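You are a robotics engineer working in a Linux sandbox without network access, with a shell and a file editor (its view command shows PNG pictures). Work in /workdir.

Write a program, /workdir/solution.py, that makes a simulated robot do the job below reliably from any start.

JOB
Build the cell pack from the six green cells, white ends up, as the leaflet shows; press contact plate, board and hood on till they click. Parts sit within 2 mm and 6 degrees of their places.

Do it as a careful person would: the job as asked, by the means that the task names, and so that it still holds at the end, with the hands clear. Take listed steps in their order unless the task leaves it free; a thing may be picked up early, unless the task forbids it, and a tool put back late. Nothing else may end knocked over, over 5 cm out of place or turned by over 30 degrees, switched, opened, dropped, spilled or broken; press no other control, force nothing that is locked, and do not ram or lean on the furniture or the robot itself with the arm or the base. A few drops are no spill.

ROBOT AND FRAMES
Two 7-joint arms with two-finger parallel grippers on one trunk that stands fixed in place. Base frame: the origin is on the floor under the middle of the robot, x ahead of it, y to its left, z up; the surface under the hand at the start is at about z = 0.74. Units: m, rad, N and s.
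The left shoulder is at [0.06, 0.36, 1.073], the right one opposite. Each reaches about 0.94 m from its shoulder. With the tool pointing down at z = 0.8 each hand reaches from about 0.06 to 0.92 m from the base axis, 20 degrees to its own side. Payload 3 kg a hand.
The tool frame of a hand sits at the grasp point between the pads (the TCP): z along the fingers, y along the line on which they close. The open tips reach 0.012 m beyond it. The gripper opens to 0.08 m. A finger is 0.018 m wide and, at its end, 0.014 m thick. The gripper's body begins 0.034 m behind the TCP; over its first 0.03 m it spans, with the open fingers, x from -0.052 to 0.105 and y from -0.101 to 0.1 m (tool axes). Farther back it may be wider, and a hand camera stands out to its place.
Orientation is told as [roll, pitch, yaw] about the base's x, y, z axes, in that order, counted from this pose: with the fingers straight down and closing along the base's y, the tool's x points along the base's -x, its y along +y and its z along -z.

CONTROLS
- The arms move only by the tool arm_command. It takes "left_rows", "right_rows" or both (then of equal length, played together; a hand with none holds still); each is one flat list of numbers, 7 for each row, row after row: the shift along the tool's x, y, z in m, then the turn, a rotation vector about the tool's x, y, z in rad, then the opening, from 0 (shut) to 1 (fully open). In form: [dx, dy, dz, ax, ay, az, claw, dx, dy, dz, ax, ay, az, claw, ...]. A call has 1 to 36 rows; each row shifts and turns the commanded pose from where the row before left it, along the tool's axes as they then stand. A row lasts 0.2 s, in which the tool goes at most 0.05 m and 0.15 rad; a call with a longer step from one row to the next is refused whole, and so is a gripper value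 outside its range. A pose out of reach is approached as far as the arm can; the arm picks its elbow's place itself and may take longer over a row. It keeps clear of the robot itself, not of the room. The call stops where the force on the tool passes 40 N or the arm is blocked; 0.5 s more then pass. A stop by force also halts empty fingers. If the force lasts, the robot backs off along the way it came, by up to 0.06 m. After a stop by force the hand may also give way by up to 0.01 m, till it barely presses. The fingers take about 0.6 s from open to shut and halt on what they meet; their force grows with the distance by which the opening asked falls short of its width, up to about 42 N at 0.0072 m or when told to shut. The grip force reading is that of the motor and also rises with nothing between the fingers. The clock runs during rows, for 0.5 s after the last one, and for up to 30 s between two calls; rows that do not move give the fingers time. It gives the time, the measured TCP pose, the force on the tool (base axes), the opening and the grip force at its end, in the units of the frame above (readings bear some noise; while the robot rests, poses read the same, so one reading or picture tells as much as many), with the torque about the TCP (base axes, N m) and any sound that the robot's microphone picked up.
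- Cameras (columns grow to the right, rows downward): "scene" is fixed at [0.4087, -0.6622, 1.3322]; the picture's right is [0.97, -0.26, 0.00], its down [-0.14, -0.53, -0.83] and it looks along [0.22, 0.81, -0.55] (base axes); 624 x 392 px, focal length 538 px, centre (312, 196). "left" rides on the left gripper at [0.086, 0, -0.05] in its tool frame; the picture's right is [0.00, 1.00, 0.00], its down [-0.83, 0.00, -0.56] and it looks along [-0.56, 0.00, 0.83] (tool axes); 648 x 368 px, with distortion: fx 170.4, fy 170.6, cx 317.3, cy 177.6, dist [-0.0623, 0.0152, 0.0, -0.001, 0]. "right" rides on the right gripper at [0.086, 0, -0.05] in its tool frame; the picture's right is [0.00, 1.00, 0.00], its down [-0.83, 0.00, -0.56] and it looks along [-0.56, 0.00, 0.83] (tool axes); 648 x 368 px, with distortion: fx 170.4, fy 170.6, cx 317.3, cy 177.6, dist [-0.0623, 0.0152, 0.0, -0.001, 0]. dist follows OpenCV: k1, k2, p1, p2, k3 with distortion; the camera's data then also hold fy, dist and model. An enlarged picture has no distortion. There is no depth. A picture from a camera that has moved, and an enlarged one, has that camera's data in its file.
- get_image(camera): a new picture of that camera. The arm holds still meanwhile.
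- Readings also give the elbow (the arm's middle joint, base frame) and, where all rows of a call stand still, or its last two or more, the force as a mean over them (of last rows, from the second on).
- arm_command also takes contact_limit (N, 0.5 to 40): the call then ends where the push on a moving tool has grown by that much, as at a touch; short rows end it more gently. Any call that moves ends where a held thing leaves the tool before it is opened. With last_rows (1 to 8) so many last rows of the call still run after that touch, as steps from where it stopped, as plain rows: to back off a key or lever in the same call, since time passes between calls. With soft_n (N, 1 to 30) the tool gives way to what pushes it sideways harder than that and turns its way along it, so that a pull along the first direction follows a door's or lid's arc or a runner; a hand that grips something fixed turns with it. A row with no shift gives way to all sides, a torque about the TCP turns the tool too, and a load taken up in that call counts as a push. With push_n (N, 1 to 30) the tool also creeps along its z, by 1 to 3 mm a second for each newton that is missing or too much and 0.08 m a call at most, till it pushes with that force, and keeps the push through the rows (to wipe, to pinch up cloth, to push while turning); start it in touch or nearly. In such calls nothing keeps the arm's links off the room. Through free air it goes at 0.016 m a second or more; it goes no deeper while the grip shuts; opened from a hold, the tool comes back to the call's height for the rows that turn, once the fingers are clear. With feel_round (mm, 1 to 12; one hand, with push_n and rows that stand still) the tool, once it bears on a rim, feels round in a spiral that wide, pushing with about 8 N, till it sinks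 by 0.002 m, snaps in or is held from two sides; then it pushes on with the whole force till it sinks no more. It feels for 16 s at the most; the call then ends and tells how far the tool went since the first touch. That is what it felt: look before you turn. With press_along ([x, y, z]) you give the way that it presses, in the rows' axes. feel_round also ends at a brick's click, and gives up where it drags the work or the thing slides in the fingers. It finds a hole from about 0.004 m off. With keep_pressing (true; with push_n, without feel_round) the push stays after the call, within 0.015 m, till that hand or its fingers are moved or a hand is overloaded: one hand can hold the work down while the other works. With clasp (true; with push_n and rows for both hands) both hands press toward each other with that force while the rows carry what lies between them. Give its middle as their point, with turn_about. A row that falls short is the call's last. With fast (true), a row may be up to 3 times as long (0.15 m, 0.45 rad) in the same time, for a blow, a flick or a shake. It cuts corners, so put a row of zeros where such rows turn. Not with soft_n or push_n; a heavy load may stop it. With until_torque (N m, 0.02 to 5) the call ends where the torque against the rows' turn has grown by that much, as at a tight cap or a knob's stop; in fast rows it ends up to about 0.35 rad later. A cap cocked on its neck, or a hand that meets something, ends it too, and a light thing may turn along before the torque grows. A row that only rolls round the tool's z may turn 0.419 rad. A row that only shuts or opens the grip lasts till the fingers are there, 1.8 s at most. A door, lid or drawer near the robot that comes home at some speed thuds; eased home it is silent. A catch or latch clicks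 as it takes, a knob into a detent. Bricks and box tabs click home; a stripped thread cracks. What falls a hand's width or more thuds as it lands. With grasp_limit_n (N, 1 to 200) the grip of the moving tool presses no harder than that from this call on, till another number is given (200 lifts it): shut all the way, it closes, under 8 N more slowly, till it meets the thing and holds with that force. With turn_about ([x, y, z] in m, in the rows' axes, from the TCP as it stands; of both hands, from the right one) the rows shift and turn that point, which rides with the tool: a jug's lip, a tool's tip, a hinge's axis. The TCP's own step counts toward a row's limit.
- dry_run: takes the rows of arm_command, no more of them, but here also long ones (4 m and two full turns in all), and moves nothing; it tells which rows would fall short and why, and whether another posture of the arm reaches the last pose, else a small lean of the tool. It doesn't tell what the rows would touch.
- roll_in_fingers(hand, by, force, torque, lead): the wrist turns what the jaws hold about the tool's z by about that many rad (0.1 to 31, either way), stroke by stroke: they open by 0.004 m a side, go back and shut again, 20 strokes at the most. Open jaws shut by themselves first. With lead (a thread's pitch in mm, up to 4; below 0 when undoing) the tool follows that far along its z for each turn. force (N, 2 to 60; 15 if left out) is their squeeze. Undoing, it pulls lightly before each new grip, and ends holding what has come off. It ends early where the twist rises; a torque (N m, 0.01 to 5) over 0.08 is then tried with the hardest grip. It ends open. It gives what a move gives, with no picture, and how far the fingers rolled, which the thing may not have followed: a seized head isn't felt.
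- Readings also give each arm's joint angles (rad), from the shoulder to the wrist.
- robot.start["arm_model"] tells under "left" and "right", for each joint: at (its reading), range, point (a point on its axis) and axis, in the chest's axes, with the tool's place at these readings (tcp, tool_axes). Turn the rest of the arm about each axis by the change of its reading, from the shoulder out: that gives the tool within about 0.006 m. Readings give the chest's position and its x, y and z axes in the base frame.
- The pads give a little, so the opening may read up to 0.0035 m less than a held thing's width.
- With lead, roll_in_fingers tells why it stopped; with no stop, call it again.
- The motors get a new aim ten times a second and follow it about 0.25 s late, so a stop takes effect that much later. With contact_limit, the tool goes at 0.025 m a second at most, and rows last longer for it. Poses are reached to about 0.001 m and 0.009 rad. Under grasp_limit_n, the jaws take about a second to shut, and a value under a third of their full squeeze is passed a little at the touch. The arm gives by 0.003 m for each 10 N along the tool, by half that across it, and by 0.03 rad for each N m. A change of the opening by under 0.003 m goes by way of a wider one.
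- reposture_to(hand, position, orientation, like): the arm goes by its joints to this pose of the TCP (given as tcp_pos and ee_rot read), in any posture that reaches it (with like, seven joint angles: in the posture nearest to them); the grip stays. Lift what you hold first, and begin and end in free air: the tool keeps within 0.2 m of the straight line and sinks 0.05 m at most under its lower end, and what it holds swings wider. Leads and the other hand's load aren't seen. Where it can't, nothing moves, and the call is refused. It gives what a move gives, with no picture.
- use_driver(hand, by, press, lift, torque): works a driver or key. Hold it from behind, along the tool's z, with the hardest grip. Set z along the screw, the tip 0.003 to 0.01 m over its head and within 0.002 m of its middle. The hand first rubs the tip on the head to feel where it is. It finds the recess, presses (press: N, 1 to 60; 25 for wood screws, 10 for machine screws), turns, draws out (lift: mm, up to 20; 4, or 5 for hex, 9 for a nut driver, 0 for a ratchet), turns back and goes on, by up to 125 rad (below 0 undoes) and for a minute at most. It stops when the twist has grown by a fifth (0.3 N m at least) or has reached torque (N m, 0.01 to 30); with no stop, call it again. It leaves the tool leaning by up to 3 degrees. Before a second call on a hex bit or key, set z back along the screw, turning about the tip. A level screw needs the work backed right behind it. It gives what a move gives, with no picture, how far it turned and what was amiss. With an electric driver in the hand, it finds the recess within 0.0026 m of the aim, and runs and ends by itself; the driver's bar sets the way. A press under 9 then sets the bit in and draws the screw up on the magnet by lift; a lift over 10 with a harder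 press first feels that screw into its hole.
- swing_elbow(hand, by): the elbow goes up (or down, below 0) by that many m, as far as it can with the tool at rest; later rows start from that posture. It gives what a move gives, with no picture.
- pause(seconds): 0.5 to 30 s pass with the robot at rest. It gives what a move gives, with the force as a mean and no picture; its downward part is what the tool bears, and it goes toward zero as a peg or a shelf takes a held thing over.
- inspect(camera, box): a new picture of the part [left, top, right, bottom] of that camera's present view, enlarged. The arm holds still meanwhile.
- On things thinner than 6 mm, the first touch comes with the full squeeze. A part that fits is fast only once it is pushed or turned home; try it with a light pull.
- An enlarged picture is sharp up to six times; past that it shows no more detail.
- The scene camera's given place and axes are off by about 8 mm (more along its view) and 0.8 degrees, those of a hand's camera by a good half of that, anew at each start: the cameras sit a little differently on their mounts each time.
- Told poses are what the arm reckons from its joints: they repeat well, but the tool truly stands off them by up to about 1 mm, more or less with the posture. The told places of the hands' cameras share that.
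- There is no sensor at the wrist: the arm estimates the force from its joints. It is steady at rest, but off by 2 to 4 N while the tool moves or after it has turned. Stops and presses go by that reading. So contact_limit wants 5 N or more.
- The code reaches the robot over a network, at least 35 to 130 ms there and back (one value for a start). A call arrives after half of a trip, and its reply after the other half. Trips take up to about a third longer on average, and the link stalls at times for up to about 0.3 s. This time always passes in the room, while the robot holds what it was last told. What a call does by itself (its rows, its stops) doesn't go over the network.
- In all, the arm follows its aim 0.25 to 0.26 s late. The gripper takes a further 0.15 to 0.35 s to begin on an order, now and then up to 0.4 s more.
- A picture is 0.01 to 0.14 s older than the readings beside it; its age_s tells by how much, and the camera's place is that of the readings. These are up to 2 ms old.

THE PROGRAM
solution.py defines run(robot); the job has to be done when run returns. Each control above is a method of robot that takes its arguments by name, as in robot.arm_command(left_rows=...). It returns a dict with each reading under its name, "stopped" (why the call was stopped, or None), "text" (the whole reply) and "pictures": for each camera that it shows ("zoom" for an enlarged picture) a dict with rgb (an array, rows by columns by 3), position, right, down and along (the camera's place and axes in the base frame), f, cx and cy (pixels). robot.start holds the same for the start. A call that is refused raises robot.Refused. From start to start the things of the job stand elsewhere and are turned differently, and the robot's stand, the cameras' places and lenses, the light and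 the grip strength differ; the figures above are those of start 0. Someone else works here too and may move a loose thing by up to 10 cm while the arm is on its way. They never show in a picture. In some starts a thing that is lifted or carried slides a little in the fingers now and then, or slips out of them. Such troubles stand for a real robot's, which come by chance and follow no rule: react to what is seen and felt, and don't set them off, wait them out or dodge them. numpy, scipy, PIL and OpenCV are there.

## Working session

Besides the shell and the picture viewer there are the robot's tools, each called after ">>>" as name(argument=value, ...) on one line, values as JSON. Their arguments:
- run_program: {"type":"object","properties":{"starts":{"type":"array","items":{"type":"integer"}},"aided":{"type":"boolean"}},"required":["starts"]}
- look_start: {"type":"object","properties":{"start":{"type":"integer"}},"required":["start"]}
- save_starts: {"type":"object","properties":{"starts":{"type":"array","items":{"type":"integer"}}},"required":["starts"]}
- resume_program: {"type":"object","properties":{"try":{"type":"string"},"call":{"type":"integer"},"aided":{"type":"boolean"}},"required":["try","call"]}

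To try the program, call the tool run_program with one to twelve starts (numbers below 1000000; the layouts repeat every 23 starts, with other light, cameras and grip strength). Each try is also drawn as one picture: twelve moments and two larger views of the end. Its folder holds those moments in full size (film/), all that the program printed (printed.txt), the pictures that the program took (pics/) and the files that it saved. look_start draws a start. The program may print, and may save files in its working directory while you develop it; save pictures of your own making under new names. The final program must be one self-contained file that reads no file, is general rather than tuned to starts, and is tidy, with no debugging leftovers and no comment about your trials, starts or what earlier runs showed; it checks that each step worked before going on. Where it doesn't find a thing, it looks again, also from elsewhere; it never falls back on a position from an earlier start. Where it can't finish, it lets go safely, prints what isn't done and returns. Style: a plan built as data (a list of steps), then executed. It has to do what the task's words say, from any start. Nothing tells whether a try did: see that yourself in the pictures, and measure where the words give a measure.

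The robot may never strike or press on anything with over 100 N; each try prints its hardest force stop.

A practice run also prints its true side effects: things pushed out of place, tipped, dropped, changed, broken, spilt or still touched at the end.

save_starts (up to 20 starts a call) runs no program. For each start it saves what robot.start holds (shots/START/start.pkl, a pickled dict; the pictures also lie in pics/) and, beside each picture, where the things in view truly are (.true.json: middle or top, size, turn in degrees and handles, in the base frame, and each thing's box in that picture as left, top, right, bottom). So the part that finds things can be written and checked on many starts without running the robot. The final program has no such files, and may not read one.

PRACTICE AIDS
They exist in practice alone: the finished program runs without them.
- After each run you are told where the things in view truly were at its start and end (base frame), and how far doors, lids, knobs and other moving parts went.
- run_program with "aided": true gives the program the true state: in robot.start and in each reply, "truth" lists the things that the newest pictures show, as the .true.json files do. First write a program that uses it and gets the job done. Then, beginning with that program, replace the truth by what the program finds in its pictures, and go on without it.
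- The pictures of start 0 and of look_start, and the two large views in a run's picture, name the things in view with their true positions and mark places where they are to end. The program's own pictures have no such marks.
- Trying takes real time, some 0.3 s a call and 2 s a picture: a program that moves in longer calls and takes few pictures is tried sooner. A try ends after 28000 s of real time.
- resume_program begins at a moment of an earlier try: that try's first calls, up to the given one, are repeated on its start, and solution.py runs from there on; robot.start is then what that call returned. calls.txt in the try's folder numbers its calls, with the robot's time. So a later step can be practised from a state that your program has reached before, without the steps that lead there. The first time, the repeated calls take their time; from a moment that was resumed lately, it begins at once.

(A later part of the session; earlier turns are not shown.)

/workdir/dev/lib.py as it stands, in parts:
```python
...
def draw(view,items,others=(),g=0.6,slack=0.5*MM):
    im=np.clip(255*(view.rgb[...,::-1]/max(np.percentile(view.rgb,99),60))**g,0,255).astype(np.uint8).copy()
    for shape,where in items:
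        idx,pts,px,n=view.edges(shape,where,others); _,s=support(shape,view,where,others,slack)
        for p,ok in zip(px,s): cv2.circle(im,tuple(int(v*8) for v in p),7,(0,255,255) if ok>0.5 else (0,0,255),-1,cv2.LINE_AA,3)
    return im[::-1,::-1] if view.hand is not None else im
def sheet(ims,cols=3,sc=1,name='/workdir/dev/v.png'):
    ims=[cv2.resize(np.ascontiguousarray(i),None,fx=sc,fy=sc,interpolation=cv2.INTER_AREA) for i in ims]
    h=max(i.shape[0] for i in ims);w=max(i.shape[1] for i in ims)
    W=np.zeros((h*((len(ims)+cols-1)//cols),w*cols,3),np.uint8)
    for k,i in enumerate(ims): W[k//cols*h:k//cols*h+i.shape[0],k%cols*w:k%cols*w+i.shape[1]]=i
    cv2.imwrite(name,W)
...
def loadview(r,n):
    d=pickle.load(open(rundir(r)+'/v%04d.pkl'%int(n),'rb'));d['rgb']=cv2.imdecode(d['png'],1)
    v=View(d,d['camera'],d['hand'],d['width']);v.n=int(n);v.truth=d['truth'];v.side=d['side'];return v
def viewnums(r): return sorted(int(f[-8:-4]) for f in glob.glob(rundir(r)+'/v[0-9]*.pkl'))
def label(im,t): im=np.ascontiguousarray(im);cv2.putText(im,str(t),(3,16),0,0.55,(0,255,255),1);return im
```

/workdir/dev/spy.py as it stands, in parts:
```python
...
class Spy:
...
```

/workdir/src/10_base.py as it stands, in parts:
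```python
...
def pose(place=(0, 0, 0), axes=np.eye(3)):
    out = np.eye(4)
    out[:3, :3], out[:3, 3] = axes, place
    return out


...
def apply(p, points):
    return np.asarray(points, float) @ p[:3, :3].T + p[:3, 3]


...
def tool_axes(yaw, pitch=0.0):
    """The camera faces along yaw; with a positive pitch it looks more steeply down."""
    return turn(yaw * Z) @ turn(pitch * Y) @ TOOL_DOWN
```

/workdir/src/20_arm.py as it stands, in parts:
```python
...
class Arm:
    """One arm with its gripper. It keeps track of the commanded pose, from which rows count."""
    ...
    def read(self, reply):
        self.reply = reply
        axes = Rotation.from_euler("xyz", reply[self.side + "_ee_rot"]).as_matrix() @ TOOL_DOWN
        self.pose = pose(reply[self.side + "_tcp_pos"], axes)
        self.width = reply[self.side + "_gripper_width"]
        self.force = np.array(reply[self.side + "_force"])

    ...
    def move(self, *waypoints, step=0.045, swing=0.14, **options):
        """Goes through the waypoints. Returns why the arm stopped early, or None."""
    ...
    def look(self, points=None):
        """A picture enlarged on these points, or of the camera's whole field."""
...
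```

```bash
cd /workdir && cat src/20_arm.py src/30_vision.py
```

```text
# ---------------------------------------------------------------- arms

FULL_OPENING = 80 * MM
CAMERA_MOUNT = pose([0.086, 0.0, -0.05], np.array([[0, -0.8269, -0.5623], [1, 0, 0], [0, -0.5623, 0.8269]]))


class Arm:
    """One arm with its gripper. It keeps track of the commanded pose, from which rows count."""

    def __init__(self, robot, side):
        self.robot, self.side = robot, side
        self.sign = 1 if side == "left" else -1
        self.shoulder = np.add(robot.start["chest position"], robot.start["arm_model"][side]["point"][0])
        self.lens = robot.start["pictures"][side]
        self.mount = CAMERA_MOUNT
        self.read(robot.start)
        self.aim, self.opening = self.pose, self.width

    def read(self, reply):
        self.reply = reply
        axes = Rotation.from_euler("xyz", reply[self.side + "_ee_rot"]).as_matrix() @ TOOL_DOWN
        self.pose = pose(reply[self.side + "_tcp_pos"], axes)
        self.width = reply[self.side + "_gripper_width"]
        self.force = np.array(reply[self.side + "_force"])

    def bearing(self, place):
        return math.atan2(place[1] - self.shoulder[1], place[0] - self.shoulder[0])

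    def lean_and_yaw(self, p):
        """The yaw is unwrapped about the middle of the wrist's range."""
        lean, yaw = lean_and_yaw(p[:3, :3] @ TOOL_DOWN)
        middle = self.bearing(p[:3, 3]) - self.sign * math.pi / 4
        return lean, middle + wrap(yaw - middle)

    def between(self, a, b, step=0.045, swing=0.14):
        """Poses from a (left out) to b; the wrist turns the way that its range allows."""
        (lean_a, yaw_a), (lean_b, yaw_b) = self.lean_and_yaw(a), self.lean_and_yaw(b)
        angle = abs(yaw_b - yaw_a) + np.linalg.norm(lean_b - lean_a)
        count = max(1, math.ceil(apart(a, b) / step), math.ceil(angle / swing))
        return [pose(a[:3, 3] + s * (b[:3, 3] - a[:3, 3]),
                     turn(lean_a + s * (lean_b - lean_a)) @ tool_axes(yaw_a + s * (yaw_b - yaw_a)))
                for s in np.arange(1, count + 1) / count]

    def along(self, waypoints, **pace):
        poses = [self.aim]
        for waypoint in waypoints:
            poses += self.between(poses[-1], waypoint, **pace)
        return poses

    def rows(self, poses):
        flat = []
        for a, b in zip(poses, poses[1:]):
            change = inverse(a) @ b
            flat += [*change[:3, 3], *turn_vector(change[:3, :3]), np.clip(self.opening / FULL_OPENING, 0, 1)]
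        return {self.side + "_rows": [float(value) for value in flat]}

    def move(self, *waypoints, step=0.045, swing=0.14, **options):
        """Goes through the waypoints. Returns why the arm stopped early, or None."""
        poses = self.along(waypoints, step=step, swing=swing)
        for first in range(0, len(poses) - 1, 36):
            part = poses[first:first + 37]
            self.read(self.robot.arm_command(**self.rows(part), **options))
            self.aim = part[-1]
            stopped = self.reply["stopped"]
            if not stopped and "push_n" not in options and not close(self.aim, self.pose, 4 * MM, 0.03):
                stopped = "the arm fell short"
            if stopped or "push_n" in options:
                self.aim = self.pose
                return stopped
        return None

    def settle(self, goal, within=0.35 * MM):
        """Goes to a pose in free air and corrects what is left of the error."""
        self.move(goal, goal)
        for _ in range(4):
            if close(shifted(goal, (self.pose[2, 3] - goal[2, 3]) * 0.6 * Z), self.pose, within, 0.006):
                return
            error = inverse(self.aim) @ self.pose
            self.aim = self.aim @ pose(0.8 * error[:3, 3], turn(0.6 * turn_vector(error[:3, :3])))
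            self.move(shifted(goal, 2 * MM * Z), goal, goal)

    def grip(self, opening, **options):
        self.opening = opening
        self.move(self.aim, **options)
        return self.width

    def look(self, points=None):
        """A picture enlarged on these points, or of the camera's whole field."""
        limits = np.array(self.lens["rgb"].shape[1::-1])
        box = np.r_[0, 0, limits]
        if points is not None:
            local = apply(inverse(self.pose @ self.mount), points)
            flat = np.clip(local[:, :2] / np.maximum(local[:, 2:], 0.01), -2.2, 2.2)
            square = (flat ** 2).sum(axis=1, keepdims=True)
            k1, k2 = self.lens["dist"][:2]
            pixels = flat * (1 + k1 * square + k2 * square ** 2) * self.lens["f"] + [self.lens["cx"], self.lens["cy"]]
            half = np.minimum(np.maximum(np.ptp(pixels, axis=0) / 2, limits / 12), limits / 2)
            middle = np.clip((pixels.min(axis=0) + pixels.max(axis=0)) / 2, half, limits - half)
            box = np.r_[middle - half, middle + half]
        picture = self.robot.inspect(camera=self.side, box=[round(float(v)) for v in box])["pictures"]["zoom"]
        return View(picture, self.pose @ self.mount, self.pose, self.width)


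# ---------------------------------------------------------------- seeing

def hand_solids(opening):
    """Fingers, body, camera and wrist in the tool's frame."""
    half = opening / MM / 2
    fingers = []
    for s in (-1, 1):
        fingers.append(block(9, 7.2, -7, 12, y=s * (half + 7.2)))
        fingers.append(Solid(rectangle(9, 3.5, -6, y=s * (half + 11)), rectangle(10.5, 8, -24, y=s * (half + 18.5)),
                             rectangle(10.5, 8, -35, y=s * (half + 18.5))))
    return fingers + HAND_BODY


HAND_BODY = [
    Solid(rectangle(13, 93, -34), rectangle(21, 101, -48), rectangle(21, 101, -125)),
    Solid(rectangle(4, 17, -41, x=98), rectangle(23, 17, -58, x=94), rectangle(23, 17, -68, x=94),
          rectangle(10, 17, -100, x=40)),
    block(16, 21, -95, -48, x=-37),
]


class View:
    """An undistorted picture with the pose of its camera and of the hand that carries it."""

    def __init__(self, picture, camera, hand=None, opening=None):
        self.rgb = picture["rgb"].astype(np.float32)
        self.f, self.centre = picture["f"], np.array([picture["cx"], picture["cy"]])
        self.size = np.array(self.rgb.shape[1::-1])
        self.camera, self.hand = camera, hand
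        self.screens = [] if hand is None else hand_solids(opening)[:5]
        self.slope_maps = {}

    @property
    def eye(self):
        return self.camera[:3, 3]

    def project(self, points):
        local = (points - self.eye) @ self.camera[:3, :3]
        return self.centre + self.f * local[..., :2] / np.maximum(local[..., 2:], 1e-6)

    def on_level(self, pixels, z):
        """Where the pixels' rays meet the level plane at height z."""
        pixels = np.atleast_2d(pixels)
        rays = np.c_[(pixels - self.centre) / self.f, np.ones(len(pixels))] @ self.camera[:3, :3].T
        return self.eye + rays * ((z - self.eye[2]) / np.minimum(rays[:, 2:], -1e-6))

    def scale(self, point):
        """Pixels to the metre at this point."""
        return self.f / max((point - self.eye) @ self.camera[:3, 2], 0.02)

    def sees(self, points, others=()):
        """Which of the points lie in the picture, hidden neither by the hand nor by the other things."""
        pixels = self.project(points)
        seen = np.all((pixels > 3) & (pixels < self.size - 4), axis=1)
        screens = [(thing.pose, thing.shape.solids, 1 * MM) for thing in others]
        if self.hand is not None:
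            screens.append((self.hand, self.screens, 1.5 * MM))
        for frame, solids, grown in screens:
            if seen.any():
                back = inverse(frame)
                eye, local = apply(back, self.eye), apply(back, points[seen])
                seen[seen] = np.min([solid.crossing(eye, local, grown) for solid in solids], axis=0) > 1
        return seen

    def slopes(self, blur):
        """Steps of red, green and blue along columns and along rows, and the brightness round each pixel."""
        level = int(np.clip(round(2 * math.log2(max(blur, 1.0))), 0, 8))
        if level not in self.slope_maps:
            sigma = 2 ** (level / 2)
            soft = cv2.GaussianBlur(self.rgb, (0, 0), sigma)
            span = 2 * round(3 * sigma) + 1
            self.slope_maps[level] = [1.25 * math.hypot(sigma, 1) * cv2.Sobel(soft, -1, *order, ksize=1)
                                      for order in ((1, 0), (0, 1))] + [cv2.blur(soft, (span, span))]
        return self.slope_maps[level]

    def contrast(self, pixels, normals, looks, blur, around):
        """How strongly the pixels (edges, trials, 2) show the expected edges, against the brightness around."""
        across, down, level = (cv2.remap(image, where.astype(np.float32), None, cv2.INTER_LINEAR)
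                               for image, where in zip(self.slopes(blur), (pixels, pixels, around)))
        normals, looks = normals.astype(np.float32)[:, None], looks.astype(np.float32)
        steps = -(across * normals[..., :1] + down * normals[..., 1:]) / (level + 10)
        return (steps @ looks[:, :3, None])[..., 0] + looks[:, 3:] * np.abs(steps[..., 1])

    def edges(self, shape, where, others=()):
        """The part's visible edge samples: index, place in the room, pixel and outward direction there."""
        index = shape.shown(apply(inverse(where), self.eye))
        index = index[self.sees(apply(where, shape.at[index]), others)]
        points = apply(where, shape.at[index])
        pixels = self.project(points)
        way, out = (self.project(points + 0.1 * MM * v[index] @ where[:3, :3].T) - pixels
                    for v in (shape.way, shape.out))
        normals = unit(way[:, ::-1] * [1, -1])
        normals *= np.where((normals * out).sum(axis=1) < 0, -1, 1)[:, None]
        return index, points, pixels, normals

    def misses(self, shape, where, others, reach):
        """Pairs each edge sample with the picture's edge within reach of it.

        Gives the samples' index and place, the direction in the room in which the picture's edge lies off,
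        how far it does (m) and a weight, which is 0 where no edge shows."""
        index, points, pixels, normals = self.edges(shape, where, others)
        if not len(index):
            return index, points, points, np.zeros(0), np.zeros(0)
        span = max(2.5, reach * self.scale(points.mean(axis=0)))
        steps = np.linspace(-span, span, 21)
        trials = pixels[:, None] + steps[:, None] * normals[:, None]
        strength = self.contrast(trials, normals, shape.look[index], span / 6, pixels[:, None])
        before, here, after = strength[:, :-2], strength[:, 1:-1], strength[:, 2:]
        merit = np.where((here >= before) & (here > after), np.clip(here - 0.08, 0, None), 0)
        best = np.arange(len(index)), (np.sqrt(merit) * (1.2 - (steps[1:-1] / span) ** 2)).argmax(axis=1)
        bend = np.minimum(before[best] - 2 * here[best] + after[best], -1e-9)
        nudge = np.clip(0.5 * (before[best] - after[best]) / bend, -0.5, 0.5)
        offset = steps[1:-1][best[1]] + nudge * (steps[1] - steps[0])
        depth = (points - self.eye) @ self.camera[:3, 2]
        slope = np.c_[normals * self.f, -(normals * (pixels - self.centre)).sum(axis=1)] / depth[:, None]
        return (index, points, unit(slope) @ self.camera[:3, :3].T, offset / np.linalg.norm(slope, axis=1),
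                np.clip(merit[best] / 0.12, 0, 1))


def levers(points, directions, frame):
    """How far the points go along the directions for shifts along and turns about the frame's axes."""
    return np.c_[directions @ frame[:3, :3], np.cross(points - frame[:3, 3], directions) @ frame[:3, :3]]


def nudge(frame, change):
    """The motion in the room for a small shift along and turn about the frame's axes."""
    return frame @ pose(change[:3], turn(change[3:])) @ inverse(frame)


def robust_step(rates, misses, weights, spread, freedom, so_far):
    """Least squares that discounts misses beyond the spread; each unknown is held near 0 by its freedom."""
    step = np.zeros(rates.shape[1])
    hold = (2 * spread / np.maximum(freedom, 1e-9)) ** 2
    for _ in range(4):
        trust = weights / (1 + ((misses - rates @ step) / spread) ** 2) ** 2
        step = np.linalg.solve(rates.T * trust @ rates + np.diag(hold), rates.T @ (trust * misses) - hold * so_far)
    return step


LEVEL = np.array([0.02, 0.02, 0, 0, 0, 0.5])
FREE = np.array([0.02, 0.02, 0.02, 0.5, 0.5, 0.5])


def fit(shape, views, where, freedom=LEVEL, others=(), axes=np.eye(3), reaches=(3, 2, 1.2, 0.8, 0.6)):
    """Moves the part till its edges lie on the pictures' edges; freedom counts along and about the axes."""
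    so_far = np.zeros(6)
    for reach in reaches:
        frame = pose(apply(where, shape.middle), axes)
        found = [view.misses(shape, where, others, reach * MM) for view in views]
        _, points, directions, misses, weights = map(np.concatenate, zip(*found))
        pixel = 1 / max(view.scale(frame[:3, 3]) for view in views)
        step = robust_step(levers(points, directions, frame), misses, weights, max(0.6 * reach * MM, pixel),
                           freedom, so_far)
        so_far += step
        where = nudge(frame, step) @ where
    return where


def support(shape, view, where, others=(), slack=0.5 * MM):
    """For each edge sample that should show: its index and how well the picture bears it out (0 to 1)."""
    slack = max(slack, 1.2 / view.scale(where[:3, 3]))
    index, _, _, misses, weights = view.misses(shape, where, others, 1.5 * slack)
    return index, weights * (np.abs(misses) < slack)


def fit_mount(shape, views, where, mount, others=()):
    """Finds how the camera sits on the hand from views of one part that stands still. Updates the views."""
    freedom = np.r_[0.02, 0.02, 0.01, 0.003, 0.003, 0.5, [5 * MM] * 3, [0.01] * 3]
    so_far = np.zeros(12)
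    for reach in (2, 1.5, 1.2, 0.8, 0.8, 0.6, 0.6):
        frame = pose(apply(where, shape.middle))
        rows = []
        for view in views:
            view.camera = view.hand @ mount
            _, points, directions, misses, weights = view.misses(shape, where, others, reach * MM)
            rows.append((np.c_[levers(points, directions, frame), -levers(points, directions, view.camera)],
                         misses, weights))
        step = robust_step(*map(np.concatenate, zip(*rows)), 0.6 * reach * MM, freedom, so_far)
        so_far += step
        where = nudge(frame, step[:6]) @ where
        mount = mount @ pose(step[6:9], turn(step[9:]))
    for view in views:
        view.camera = view.hand @ mount
    return where, mount
```

```bash
cd /workdir && cat dev/spy.py dev/lib.py dev/exp.sh dev/show.py dev/lay.py dev/e2.py dev/e3.py
```

```text
# ---- development hooks
import pickle, time
np.set_printoptions(precision=4,suppress=True,linewidth=200)
def ps(p): return '[%.1f %.1f %.1f] yaw %.1f tilt %.1f'%(*(p[:3,3]*1000),np.degrees(yaw_of(p)),np.degrees(tilt_of(p)))
LOG=open('log.txt','w')
def log(*a): print(*a,file=LOG,flush=True)
class Spy:
    def __init__(s,r): s.r=r; s.start=r.start; s.Refused=r.Refused; s.n=0; s.truth=None
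    def __getattr__(s,name):
        def call(**kw):
            s.n+=1; rep=getattr(s.r,name)(**kw); s.truth=rep.get('truth')
            if name=='arm_command':
                h='left' if 'left_rows' in kw else 'right'
                extra=[l for l in rep['text'].split('\n') if not l.startswith(('left_','right_','chest','time','left joints','right joints','stops so far'))]
                log('  #%d %.1f %s n%d'%(s.n,rep['time'],h[0],len(kw[h+'_rows'])//7),np.round(np.array(rep[h+'_tcp_pos'])*1000,1),rep[h+'_ee_rot'],'F',rep[h+'_force'],'w',rep[h+'_gripper_width'],rep[h+'_grip_force'],{k:v for k,v in kw.items() if 'rows' not in k} or '',' | '.join(e.split('; the commanded')[0].replace('the force on the tool changed by as much as was asked','touch') for e in extra))
            elif name=='dry_run': log('  #%d dry'%s.n,rep['text'][:200])
            return rep
        return call
_look=Arm.look
def _spy_look(self,*a,**k):
    v=_look(self,*a,**k); v.n=self.robot.n
    pickle.dump(dict(png=cv2.imencode('.png',v.rgb.astype(np.uint8))[1],f=v.f,cx=v.centre[0],cy=v.centre[1],hand=v.hand,camera=v.camera,width=self.width,side=self.side,truth=self.robot.truth),open('v%04d.pkl'%v.n,'wb'))
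    log('  #%d look f=%d'%(v.n,v.f))
    return v
Arm.look=_spy_look
import glob,pickle,sys,time
for f in sorted(glob.glob('/workdir/src/[0-9]*.py')): exec(compile(open(f).read(),f,'exec'))
np.set_printoptions(precision=4,suppress=True,linewidth=200)
def draw(view,items,others=(),g=0.6,slack=0.5*MM):
    im=np.clip(255*(view.rgb[...,::-1]/max(np.percentile(view.rgb,99),60))**g,0,255).astype(np.uint8).copy()
    for shape,where in items:
        idx,pts,px,n=view.edges(shape,where,others); _,s=support(shape,view,where,others,slack)
        for p,ok in zip(px,s): cv2.circle(im,tuple(int(v*8) for v in p),7,(0,255,255) if ok>0.5 else (0,0,255),-1,cv2.LINE_AA,3)
    return im[::-1,::-1] if view.hand is not None else im
def sheet(ims,cols=3,sc=1,name='/workdir/dev/v.png'):
    ims=[cv2.resize(np.ascontiguousarray(i),None,fx=sc,fy=sc,interpolation=cv2.INTER_AREA) for i in ims]
    h=max(i.shape[0] for i in ims);w=max(i.shape[1] for i in ims)
    W=np.zeros((h*((len(ims)+cols-1)//cols),w*cols,3),np.uint8)
    for k,i in enumerate(ims): W[k//cols*h:k//cols*h+i.shape[0],k%cols*w:k%cols*w+i.shape[1]]=i
    cv2.imwrite(name,W)
def ps(p): return '[%.1f %.1f %.1f] yaw %.1f tilt %.1f'%(*(p[:3,3]*1000),np.degrees(yaw_of(p)),np.degrees(tilt_of(p)))
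def ms(m): d=inverse(CAMERA_MOUNT)@m; return str(((m[:3,3]-CAMERA_MOUNT[:3,3])*1000).round(2))+str((turn_vector(m[:3,:3]@CAMERA_MOUNT[:3,:3].T)*1000).round(1))
def rundir(r): a=str(r).split('_'); return glob.glob('/workdir/runs/%03d_start%s'%(int(a[0]),a[1] if len(a)>1 else '*'))[0]
def loadview(r,n):
    d=pickle.load(open(rundir(r)+'/v%04d.pkl'%int(n),'rb'));d['rgb']=cv2.imdecode(d['png'],1)
    v=View(d,d['camera'],d['hand'],d['width']);v.n=int(n);v.truth=d['truth'];v.side=d['side'];return v
def viewnums(r): return sorted(int(f[-8:-4]) for f in glob.glob(rundir(r)+'/v[0-9]*.pkl'))
def label(im,t): im=np.ascontiguousarray(im);cv2.putText(im,str(t),(3,16),0,0.55,(0,255,255),1);return im
#!/bin/bash
cd /workdir; cat src/[0-9]*.py dev/spy.py dev/$1 > solution.py
# show.py run cols scale n n n ...
exec(open('/workdir/dev/lib.py').read())
r=sys.argv[1]; ns=sys.argv[4:] or viewnums(r)
sheet([label(draw(loadview(r,n),[]),n) for n in ns],int(sys.argv[2]),float(sys.argv[3]))
import json,glob,pickle,sys
def things(s):
    out={}
    for c in ('scene','left','right'):
        for t in json.load(open(f'/workdir/shots/{s}/pics/000_{c}.true.json'))['things']:
            out[(t['name'],tuple(t['centre']))]=t
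    return list(out.values())
if __name__=='__main__':
  for s in range(23):
    d=pickle.load(open(f'shots/{s}/start.pkl','rb'))
    print('==',s,d['left_tcp_pos'],d['right_tcp_pos'],d['chest position'],d['pictures']['scene']['position'],d['pictures']['scene']['f'],d['pictures']['left']['f'])
    for t in sorted(things(s),key=lambda t:t['name']):
        print('   ',t['name'],t['centre'],t['yaw'],t['tilt'],t['size'] if s==1 else '',{k:v for k,v in t.items() if k not in('name','centre','yaw','tilt','size','box','foot_top_z')} or '')
def run(robot):
    robot=Spy(robot)
    A={h:Arm(robot,h) for h in ('left','right')}; L,Rr=A['left'],A['right']
    SH={'cell tray':TRAY,'green cell':CELL,'contact plate':PLATE,'usb board':BOARD,'case hood':HOOD}
    things=[Thing(SH[t['name']],pose([*t['centre'][:2],0.7405],turn(np.radians(t['yaw'])*Z))) for t in robot.start['truth'] if t['name'] in SH]
    get=lambda s:[t for t in things if t.shape is s]
    tray=get(TRAY)[0]
    def box(sh,p,m=8*MM): return apply(p,[[x*(sh.half[0]+m),y*(sh.half[1]+m),z] for x in BOTH for y in BOTH for z in(0,sh.height)])
    def travel(a,G,z=0.9): return a.move(at_height(a.aim,max(z,a.aim[2,3])),at_height(G,max(z,G[2,3])),G,G)
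    def park(a): travel(a,pose([0.36,0.38*a.sign,1.0],tool_axes(0)))
    def cal(a,t):
        V=[];T=apply(t.pose,t.shape.middle)
        for yaw,d,hh,pitch,side in [(-80,.08,.16,0,0),(-40,.14,.13,0,20),(-10,.03,.19,20,0),(20,.1,.22,0,0),(40,.12,.12,-15,-20),(75,.08,.16,0,0)]:
            y=np.radians(yaw)+a.bearing(T); R=tool_axes(y+np.radians(side),np.radians(pitch))
            G=pose(T-d*heading(y)+hh*Z-R@CAMERA_MOUNT[:3,3],R);G=at_height(G,max(G[2,3],0.85));travel(a,G,0.86);V.append(a.look(box(t.shape,t.pose,12*MM)))
        m=pose(CAMERA_MOUNT[:3,3]+M0[a.side][:3],turn(M0[a.side][3:])@CAMERA_MOUNT[:3,:3])
        t.pose,a.mount=fit_mount(t.shape,V,t.pose,m); log('cal',ps(t.pose),a.mount[:3,3]-CAMERA_MOUNT[:3,3])
    M0={'left':[-0.0033,0.0035,-0.0035,-0.0135,0.003,0.003],'right':[-0.001,0.0007,0.0042,0.004,0.001,-0.002]}
    def refine(a,t,free=LEVEL):
        v=a.look(box(t.shape,t.pose));o=[q for q in things if q is not t and apart(q.pose,t.pose)<.15]
        t.pose=fit(t.shape,[v],t.pose,free,o);log('see',t.shape.name,ps(t.pose),support(t.shape,v,t.pose,o)[1].mean().round(2))
    def pick(a,t,z,yawrel,op):
        y=a.bearing(t.pose[:3,3]);y=y if t.shape is CELL else y+wrap(yaw_of(t.pose)+yawrel-y,np.pi)
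        a.opening=op;travel(a,pose([*t.pose[:2,3],0.85],tool_axes(y)),0.87)
        y0=yaw_of(t.pose);refine(a,t)
        if t.shape is not CELL: y+=yaw_of(t.pose)-y0
        G=pose(t.pose[:3,3]+z*Z,tool_axes(y));a.settle(shifted(G,0.025*Z),0.6*MM);a.move(G,step=0.015)
        a.grip(0);rel=inverse(a.pose)@t.pose;rel[1,3]=0
        a.move(shifted(G,0.02*Z),step=0.01)
        return rel
    def inhand(a,t,rel):
        W=a.pose@rel;v=a.look(box(t.shape,W));W=fit(t.shape,[v],W,np.array([.01,.0005,.01,.003,.2,.01]),axes=a.pose[:3,:3]);t.pose=W
        r2=inverse(a.pose)@W;log('held',ps(pose(axes=TOOL_DOWN)@rel),'->',ps(pose(axes=TOOL_DOWN)@r2),support(t.shape,v,W)[1].mean().round(2));return r2
    park(Rr);cal(L,tray)
    rel=pick(L,tray,0.05,np.pi/2,0.05);goal=pose([.42,0,.7405],turn(np.radians(-90)*Z))
    if abs(wrap(L.lean_and_yaw(goal@inverse(rel))[1]+np.pi/2))>1.6: goal=goal@pose(axes=turn(np.pi*Z))
    G=goal@inverse(rel);travel(L,shifted(G,0.01*Z));rel=inhand(L,tray,rel);L.move(shifted(G,-0.003*Z),contact_limit=6);tray.pose=at_height(L.pose@rel,.7405);L.grip(0.05);L.move(at_height(L.aim,.87));refine(L,tray)
    def put(a,t,rel,seat,base,z0,z1,op):
        def goal():
            g=base.pose@pose(seat)
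            if t.shape is CELL: g=pose(g[:3,3],turn((yaw_of(pose(axes=tool_axes(-0.3))@rel))*Z))
            else: g=min((g,g@pose(axes=turn(np.pi*Z))),key=lambda g:abs(a.lean_and_yaw(g@inverse(rel))[1]+a.sign*0.8))
            return pose(g[:3,3],turn(yaw_of(g)*Z))@inverse(rel)
        G=goal();travel(a,shifted(G,(0.84-apply(base.pose,seat)[2])*Z+(0 if t.shape is CELL else -0.04)*G[:3,0]),0.91)
        rel=inhand(a,t,rel);refine(a,base);G=goal()
        a.move(at_height(G,a.aim[2,3]));a.settle(shifted(G,z0*Z))
        s=a.move(shifted(G,z1*Z),contact_limit=7);log('DOWN',(a.pose[:3,3]-G[:3,3])*1000)
        if t.shape is not CELL:
            a.move(*[a.aim]*10,push_n=20);log('PUSH',(a.pose[:3,3]-G[:3,3])*1000)
            a.move(*[a.aim]*6,push_n=3);log('EASE',(a.pose[:3,3]-G[:3,3])*1000)
        t.pose=G@rel;a.grip(op);a.move(at_height(a.aim,0.86),step=0.02)
        if t.shape is not CELL:
            a.grip(0);P=pose(apply(t.pose,[0,0,t.shape.height+0.016]),a.aim[:3,:3]);a.move(P);a.move(shifted(P,-0.03*Z),contact_limit=6)
            a.move(*[a.aim]*10,push_n=30);a.move(*[a.aim]*6,push_n=3);a.move(at_height(a.aim,0.86));a.grip(0.08)
        refine(a,base);refine(a,t,FREE);log('REL',ps(inverse(base.pose)@t.pose))
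    sg=1 if tray.pose[0,1]>0 else -1
    for c,(x,y) in zip(get(CELL),[(i,j*sg) for j in(.5,-.5) for i in(-1,0,1)]):
        rel=pick(L,c,0.066,0,0.036);put(L,c,rel,[x*PITCH*MM,y*PITCH*MM,.0043],tray,0.025,0.0125,0.03)
    park(L);plate,board,hood=get(PLATE)[0],get(BOARD)[0],get(HOOD)[0];cal(Rr,board)
    rel=pick(Rr,plate,0.0135,0,0.06);put(Rr,plate,rel,[0,0,.062],tray,0.012,-0.004,0.06)
    rel=pick(Rr,board,0.0155,np.pi/2,0.06);put(Rr,board,rel,[0,0,.010],plate,0.007,-0.004,0.052)
    park(Rr)
    rel=pick(L,hood,0.072,0,0.066);put(L,hood,rel,[0,0,.004],tray,0.08,-0.004,0.066)
    print(' '*3000)
def run(robot):
    robot=Spy(robot)
    A={h:Arm(robot,h) for h in ('left','right')}
    park=lambda a:a.move(pose([0.36,0.38*a.sign,1.0],tool_axes(0)))
    park(A['right'])
    for h,S in (('left',[(0.52,0.10,0),(0.68,0.28,0),(0.52,0.38,0),(0.36,0.30,-0.4)]),('right',[(0.36,-0.22,0.4),(0.68,-0.05,0),(0.52,-0.2,0)])):
        a=A[h]
        for x,y,yaw in S:
            G=pose([x,y,1.0],tool_axes(yaw));a.move(G,G)
            a.look(apply(a.pose@a.mount,[[-.95,-.78,1],[.95,.33,1]]))
            if x==0.52: a.look()
        park(a)
```

```bash
cd /workdir && python3 dev/show.py 9_7 3 0.85 && cat dev/lay2.py && python3 dev/lay2.py | head -60
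```

```text
from lay import *
for s in range(23):
    d=pickle.load(open(f'/workdir/shots/{s}/start.pkl','rb'))
    T=things(s)
    def f(n): return ' '.join('(%.2f,%.2f|%d%s)'%(t['centre'][0],t['centre'][1],t['yaw'],' TILT%d z%.3f'%(t['tilt'],t['centre'][2]) if t['tilt'] else '') for t in T if t['name']==n)
    print(s,'cam',d['pictures']['scene']['position'],'tray',f('cell tray'),'plate',f('contact plate'),'board',f('usb board'),'hood',f('case hood'),'rest',f('board rest'),'leaf',f('leaflet'),'stand',f('cell stand'))
    print('     cells',' '.join('(%.2f,%.2f%s)'%(t['centre'][0],t['centre'][1],' TILT%d'%t['tilt'] if t['tilt'] else '') for t in T if t['name']=='green cell'))
0 cam [ 0.4087 -0.6622  1.3322] tray (0.73,-0.05|71) plate (0.54,0.03|96) board (0.75,-0.17|-13) hood (0.60,-0.20|-130) rest (0.81,-0.07|-90) leaf  stand (0.76,0.25|-90)
     cells (0.83,0.30) (0.55,0.18) (0.62,0.09) (0.72,0.12) (0.61,0.15) (0.77,0.08)
1 cam [ 0.3984 -0.5728  1.3558] tray (0.73,0.06|-50) plate (0.55,-0.02|57) board (0.76,-0.09|-18 TILT4 z0.749) hood (0.72,-0.20|64) rest (0.81,-0.10|-74) leaf  stand (0.76,0.25|-90)
     cells (0.84,0.28) (0.82,0.38) (0.84,0.16) (0.69,0.38) (0.64,0.11) (0.66,0.19)
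2 cam [0.3756 0.0752 1.7366] tray (0.54,0.22|23) plate (0.69,-0.18|77) board (0.61,-0.12|-156) hood (0.76,0.03|-170) rest (0.76,-0.07|-90) leaf (0.93,0.06|-90) stand (0.71,0.25|-90)
     cells (0.58,0.13) (0.71,0.11) (0.78,0.11) (0.79,0.34) (0.62,0.41) (0.62,0.07)
3 cam [0.4054 0.0715 1.7315] tray (0.77,0.11|-157) plate (0.71,-0.04|135) board (0.74,-0.03|-92 TILT16 z0.755) hood (0.55,-0.08|159) rest (0.81,-0.03|-90) leaf  stand 
     cells (0.85,0.35) (0.58,0.01) (0.66,0.22) (0.73,0.18) (0.59,0.10) (0.64,0.15)
4 cam [ 0.2753 -0.9277  1.61  ] tray (0.76,0.02|-23) plate (0.66,-0.08|-100) board (0.67,0.03|118) hood (0.69,-0.29|-123) rest (0.76,-0.07|-90) leaf  stand (0.71,0.25|-90)
     cells (0.76,0.13) (0.59,-0.03) (0.60,0.12) (0.73,0.37) (0.56,0.08) (0.51,0.17)
5 cam [ 0.1787 -0.7784  1.5889] tray (0.69,0.09|-84) plate (0.59,-0.16|-162) board (0.55,-0.01|43) hood (0.68,-0.05|-95) rest (0.76,-0.03|-90) leaf (0.91,-0.01|-92) stand (0.71,0.30|-90)
     cells (0.54,0.32) (0.85,0.35) (0.90,0.29) (0.58,0.32) (0.62,0.11) (0.49,0.20)
6 cam [ 0.2048 -0.5202  1.6914] tray (0.60,0.30|78) plate (0.55,0.08|128) board (0.77,-0.14|179) hood (0.67,-0.16|15) rest  leaf  stand (0.76,0.30|-90)
     cells (0.68,0.14) (0.62,0.08) (0.66,0.10) (0.74,0.17) (0.72,0.09) (0.85,0.35)
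7 cam [-0.052  -0.7051  1.5033] tray (0.75,0.06|-12) plate (0.70,-0.06|-89) board (0.71,-0.03|-105) hood (0.76,-0.20|-24) rest  leaf  stand (0.81,0.25|-90)
     cells (0.66,0.03) (0.80,-0.11) (0.89,0.10) (0.66,0.14) (0.94,0.32) (0.82,0.10)
8 cam [ 0.3007 -0.8958  1.6235] tray (0.68,0.01|116) plate (0.84,-0.21|-62) board (0.74,-0.08|90 TILT5 z0.749) hood (0.73,-0.25|163) rest (0.73,-0.14|-97) leaf (0.98,0.06|-90) stand (0.76,0.25|-90)
     cells (0.62,0.11) (0.62,0.24) (0.78,0.04) (0.67,0.16) (0.81,0.38) (0.85,0.31)
9 cam [0.4669 0.1733 1.7342] tray (0.79,-0.12|162) plate (0.69,-0.12|-121) board (0.67,0.02|21) hood (0.64,0.18|11) rest (0.81,0.03|-90) leaf  stand (0.76,0.35|-90)
     cells (0.76,0.21) (0.72,0.17) (0.73,0.47) (0.87,0.42) (0.76,0.11) (0.65,0.26)
10 cam [ 0.2999 -0.9691  1.1264] tray (0.70,-0.14|78) plate (0.57,0.14|-71) board (0.67,0.02|15) hood (0.56,0.04|93) rest (0.76,-0.03|-90) leaf  stand (0.71,0.30|-90)
     cells (0.72,0.12) (0.63,0.33) (0.68,0.11) (0.84,0.38) (0.64,0.16) (0.79,0.43)
11 cam [ 0.3648 -0.0209  1.7467] tray (0.48,0.15|41) plate (0.64,-0.05|-107) board (0.78,-0.13|-180 TILT16 z0.754) hood (0.64,-0.23|-167) rest (0.75,-0.11|-90) leaf (0.93,0.06|-90) stand (0.71,0.25|-90)
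     cells (0.67,0.03) (0.78,0.11) (0.56,0.24) (0.74,0.02) (0.78,0.33) (0.55,0.05)
12 cam [0.3799 0.317  1.7699] tray (0.77,0.07|-81) plate (0.67,0.07|-12) board (0.62,-0.11|-44) hood (0.63,-0.19|-166) rest (0.76,-0.03|-90) leaf  stand (0.71,0.30|-90)
     cells (0.70,0.48) (0.69,0.14) (0.60,0.06) (0.85,0.48) (0.64,0.01) (0.57,0.25)
13 cam [ 0.1049 -0.2465  1.6086] tray (0.68,-0.17|-85) plate (0.61,0.15|123) board (0.66,-0.02|146) hood (0.75,-0.08|-178) rest  leaf  stand (0.71,0.35|-90)
     cells (0.64,0.06) (0.70,0.20) (0.74,0.17) (0.62,0.41) (0.76,0.54) (0.51,0.23)
14 cam [ 0.2121 -0.8356  1.4879] tray (0.57,0.10|18) plate (0.58,0.22|104) board (0.55,0.18|-114 TILT16 z0.755) hood (0.72,-0.15|-71) rest (0.76,-0.03|-90) leaf  stand (0.71,0.30|-90)
     cells (0.53,0.33) (0.69,0.18) (0.77,0.10) (0.68,0.47) (0.54,0.39) (0.72,0.12)
15 cam [0.3347 0.1031 1.6788] tray (0.71,0.06|-93) plate (0.62,-0.04|-90) board (0.65,-0.15|97) hood (0.79,0.05|-70) rest (0.81,-0.07|-90) leaf  stand (0.76,0.25|-90)
     cells (0.81,0.36) (0.61,0.06) (0.62,0.10) (0.64,0.17) (0.85,0.21) (0.84,0.26)
16 cam [ 0.4769 -0.548   1.4289] tray (0.59,0.36|-2) plate (0.76,-0.16|47) board (0.66,0.24|-150) hood (0.66,-0.08|-19) rest  leaf  stand (0.76,0.35|-90)
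     cells (0.76,0.17) (0.66,0.12) (0.83,0.32) (0.67,0.38) (0.70,0.13) (0.84,0.15)
17 cam [0.4191 0.124  1.7537] tray (0.56,-0.15|50) plate (0.76,-0.26|-139) board (0.70,-0.05|-9) hood (0.71,-0.16|-100) rest (0.81,-0.07|-90) leaf  stand (0.76,0.25|-90)
     cells (0.77,0.03) (0.60,0.08) (0.63,0.13) (0.60,0.27) (0.70,0.05) (0.68,0.24)
18 cam [ 0.0041 -0.763   1.5509] tray (0.68,-0.18|-38) plate (0.82,-0.22|-104) board (0.69,-0.07|82) hood (0.75,0.02|-40) rest (0.81,-0.07|-90) leaf  stand (0.76,0.25|-90)
     cells (0.90,0.32) (0.86,0.38) (0.63,-0.10) (0.60,0.33) (0.72,0.13) (0.62,0.10)
19 cam [0.421  0.0456 1.7028] tray (0.81,0.09|106) plate (0.72,0.04|48) board (0.79,-0.19|86) hood (0.69,-0.19|53) rest (0.86,-0.03|-90) leaf  stand 
     cells (0.89,0.21) (0.80,0.02) (0.63,0.19) (0.65,0.30) (0.65,0.09) (0.63,0.25)
20 cam [ 0.2331 -0.5976  1.4353] tray (0.52,0.22|-94) plate (0.60,-0.07|97) board (0.68,-0.03|-15) hood (0.70,-0.29|74) rest (0.76,-0.07|-90) leaf (0.92,0.04|-91) stand (0.71,0.25|-90)
     cells (0.81,0.28) (0.68,0.10) (0.57,0.14) (0.52,0.31) (0.71,0.05) (0.70,0.38)
21 cam [ 0.3419 -0.6165  1.3876] tray (0.57,-0.01|102) plate (0.65,0.03|178) board (0.78,0.03|24) hood (0.84,-0.21|-8) rest (0.76,-0.07|-90) leaf  stand (0.71,0.25|-90)
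     cells (0.48,0.06) (0.74,0.10) (0.59,0.09) (0.72,0.43) (0.75,0.39) (0.80,0.34)
22 cam [0.4187 0.4178 1.732 ] tray (0.56,0.33|-86) plate (0.56,-0.03|-48) board (0.75,-0.16|-84) hood (0.66,-0.09|70) rest (0.76,-0.03|-90) leaf  stand (0.71,0.30|-90)
     cells (0.52,0.06) (0.69,0.03) (0.63,0.13) (0.65,0.47) (0.61,0.40) (0.63,0.24)
```

View /workdir/dev/v.png

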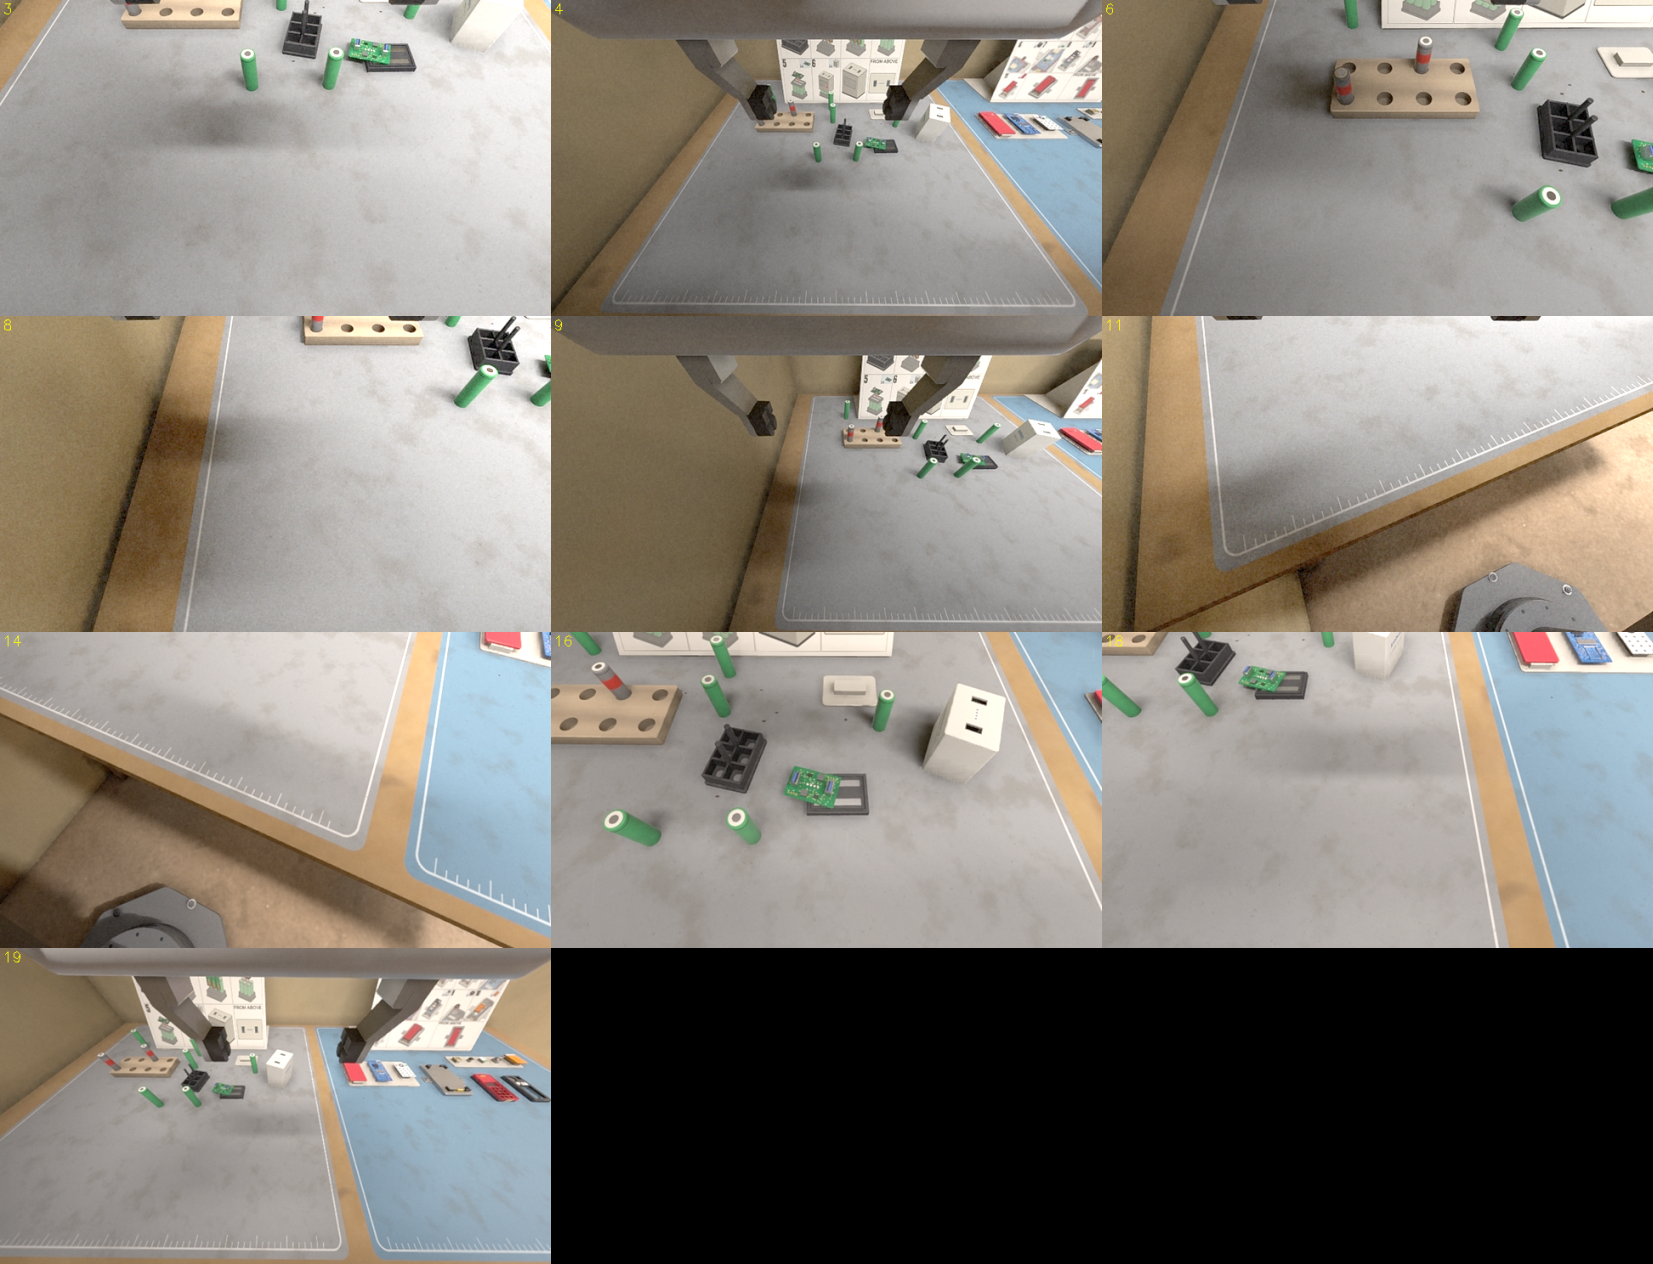

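View /workdir/start0/pics/000_scene.png

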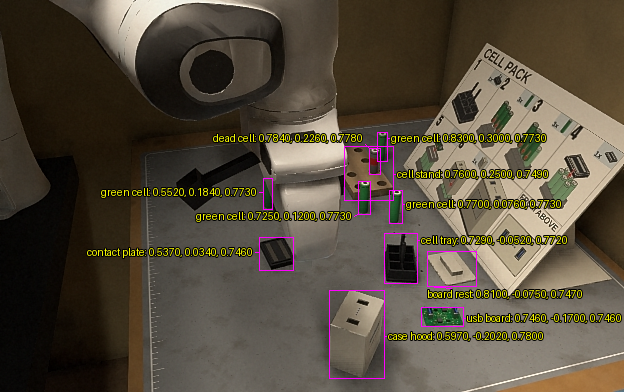

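```bash
cd /workdir && cat > dev/e4.py <<'EOF'
def run(robot):
    robot=Spy(robot)
    A={h:Arm(robot,h) for h in ('left','right')}
    park=lambda a:a.move(pose([0.38,0.33*a.sign,1.05],tool_axes(0)))
    park(A['right'])
    for h,S in (('left',[(0.52,0.32,-0.1),(0.46,0.12,0.1)]),('right',[(0.52,0.0,0.0),(0.46,-0.2,0.3)])):
        a=A[h]
        for x,y,yaw in S:
            G=pose([x,y,1.1],tool_axes(yaw,-0.08));a.move(G,G)
            a.look(apply(a.pose@a.mount,[[-.7,-.47,1],[.7,.32,1]]))
            a.look(apply(a.pose@a.mount,[[-1.4,-1.2,1],[1.4,.32,1]]))
        park(a)
EOF
dev/exp.sh e4.py
```

```text
(no output)
```

>>> run_program(starts=[7,13], aided=true)

```text
start 7: the program ran to its end; ended at 16 s after 15 calls; force stops 0; side effects: none; picture: runs/010_start7/film.png
truly, at the start (base frame, m): cell tray middle [0.746, 0.063, 0.772], turned -12.0 degrees; green cell middle [0.661, 0.031, 0.773], turned -53.0 degrees; green cell middle [0.8, -0.112, 0.773], turned -131.0 degrees; green cell middle [0.891, 0.102, 0.773], turned -26.0 degrees; green cell middle [0.658, 0.135, 0.773], turned -47.0 degrees; green cell middle [0.937, 0.324, 0.773], turned -1.0 degrees; green cell middle [0.82, 0.095, 0.773], turned -108.0 degrees; contact plate middle [0.705, -0.057, 0.746], turned -89.0 degrees; usb board middle [0.711, -0.03, 0.759], turned -105.0 degrees; case hood middle [0.762, -0.195, 0.78], turned -24.0 degrees; dead cell middle [0.786, 0.322, 0.778], turned -90.0 degrees; battery cover middle [0.8, -0.436, 0.755], turned -90.0 degrees; dead cell middle [0.834, 0.226, 0.778], turned -90.0 degrees; cell stand middle [0.81, 0.25, 0.749], turned -90.0 degrees
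truly, at the end (base frame, m): cell tray middle [0.746, 0.063, 0.772], turned -12.0 degrees; green cell middle [0.661, 0.031, 0.773], turned -53.0 degrees; green cell middle [0.8, -0.112, 0.773], turned -131.0 degrees; green cell middle [0.891, 0.102, 0.773], turned -26.0 degrees; green cell middle [0.658, 0.135, 0.773], turned -47.0 degrees; green cell middle [0.937, 0.324, 0.773], turned -1.0 degrees; green cell middle [0.82, 0.095, 0.773], turned -108.0 degrees; contact plate middle [0.705, -0.057, 0.746], turned -89.0 degrees; usb board middle [0.711, -0.03, 0.759], turned -105.0 degrees; case hood middle [0.762, -0.195, 0.78], turned -24.0 degrees

start 13: the program ran to its end; ended at 14 s after 15 calls; force stops 0; side effects: none; picture: runs/010_start13/film.png
truly, at the start (base frame, m): cell tray middle [0.676, -0.169, 0.772], turned -85.0 degrees; green cell middle [0.641, 0.059, 0.773], turned 84.0 degrees; green cell middle [0.696, 0.195, 0.773], turned -15.0 degrees; green cell middle [0.738, 0.175, 0.773], turned 16.0 degrees; green cell middle [0.616, 0.411, 0.773], turned -2.0 degrees; green cell middle [0.762, 0.538, 0.773], turned -69.0 degrees; green cell middle [0.51, 0.227, 0.773], turned -102.0 degrees; contact plate middle [0.611, 0.152, 0.746], turned 123.0 degrees; usb board middle [0.661, -0.016, 0.746], turned 146.0 degrees; case hood middle [0.754, -0.082, 0.78], turned -178.0 degrees; battery cover middle [0.7, -0.336, 0.755], turned -90.0 degrees; dead cell middle [0.686, 0.422, 0.778], turned -90.0 degrees; circuit board middle [0.7, -0.42, 0.755], turned -90.0 degrees; wide parts rest middle [0.7, -0.42, 0.746], turned -90.0 degrees; dead cell middle [0.734, 0.326, 0.778], turned -90.0 degrees; cell stand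 middle [0.71, 0.35, 0.749], turned -90.0 degrees
truly, at the end (base frame, m): cell tray middle [0.676, -0.169, 0.772], turned -85.0 degrees; green cell middle [0.641, 0.059, 0.773], turned 84.0 degrees; green cell middle [0.696, 0.195, 0.773], turned -15.0 degrees; green cell middle [0.738, 0.175, 0.773], turned 16.0 degrees; green cell middle [0.616, 0.411, 0.773], turned -2.0 degrees; green cell middle [0.762, 0.538, 0.773], turned -69.0 degrees; green cell middle [0.51, 0.227, 0.773], turned -102.0 degrees; contact plate middle [0.611, 0.152, 0.746], turned 123.0 degrees; usb board middle [0.661, -0.016, 0.746], turned 146.0 degrees; case hood middle [0.754, -0.082, 0.78], turned -178.0 degrees; dead cell middle [0.686, 0.422, 0.778], turned -90.0 degrees; battery cover middle [0.7, -0.336, 0.755], turned -90.0 degrees; circuit board middle [0.7, -0.42, 0.755], turned -90.0 degrees; dead cell middle [0.734, 0.326, 0.778], turned -90.0 degrees; cell stand middle [0.71, 0.35, 0.749], turned -90.0 degrees; wide parts rest middle [0.7, -0.42, 0.746], turned -90.0 degrees
```

```bash
cd /workdir && cut -c1-110 runs/010_start7/log.txt && python3 - <<'EOF'
exec(open('/workdir/dev/lib.py').read())
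sheet([label(draw(loadview(r,n),[]),n) for r in('10_7','10_13') for n in viewnums(r)],4,0.72)
EOF
```

```text
  #1 2.6 r n6 [ 380.4 -330.2 1050.5] [0.0, 0.0, 0.0] F [-1.0, 0.2, 0.5] w 0.0799 0.1  
  #2 4.0 l n4 [ 520.   320.3 1099.8] [-0.003, -0.079, -0.096] F [-1.2, -0.4, -0.6] w 0.0799 0.1  
  #3 look f=460
  #4 look f=227
  #5 6.0 l n6 [ 459.5  119.6 1100.1] [0.004, -0.08, 0.1] F [0.1, 0.3, 0.4] w 0.0799 0.1  
  #6 look f=460
  #7 look f=227
  #8 8.1 l n6 [ 378.8  330.  1049.9] [-0.002, -0.002, 0.0] F [-1.1, -0.1, -0.1] w 0.0799 0.0  
  #9 11.4 r n10 [ 520.     0.1 1100.4] [0.0, -0.08, -0.002] F [-1.4, 1.7, -1.2] w 0.0799 0.1  
  #10 look f=460
  #11 look f=227
  #12 14.3 r n6 [ 460.5 -199.9 1100.2] [0.002, -0.075, 0.301] F [-1.0, 0.6, 0.1] w 0.0799 0.1  
  #13 look f=460
  #14 look f=227
  #15 15.9 r n4 [ 379.2 -329.8 1049.8] [0.004, 0.0, -0.002] F [1.1, 0.1, 0.8] w 0.0799 0.1  
```

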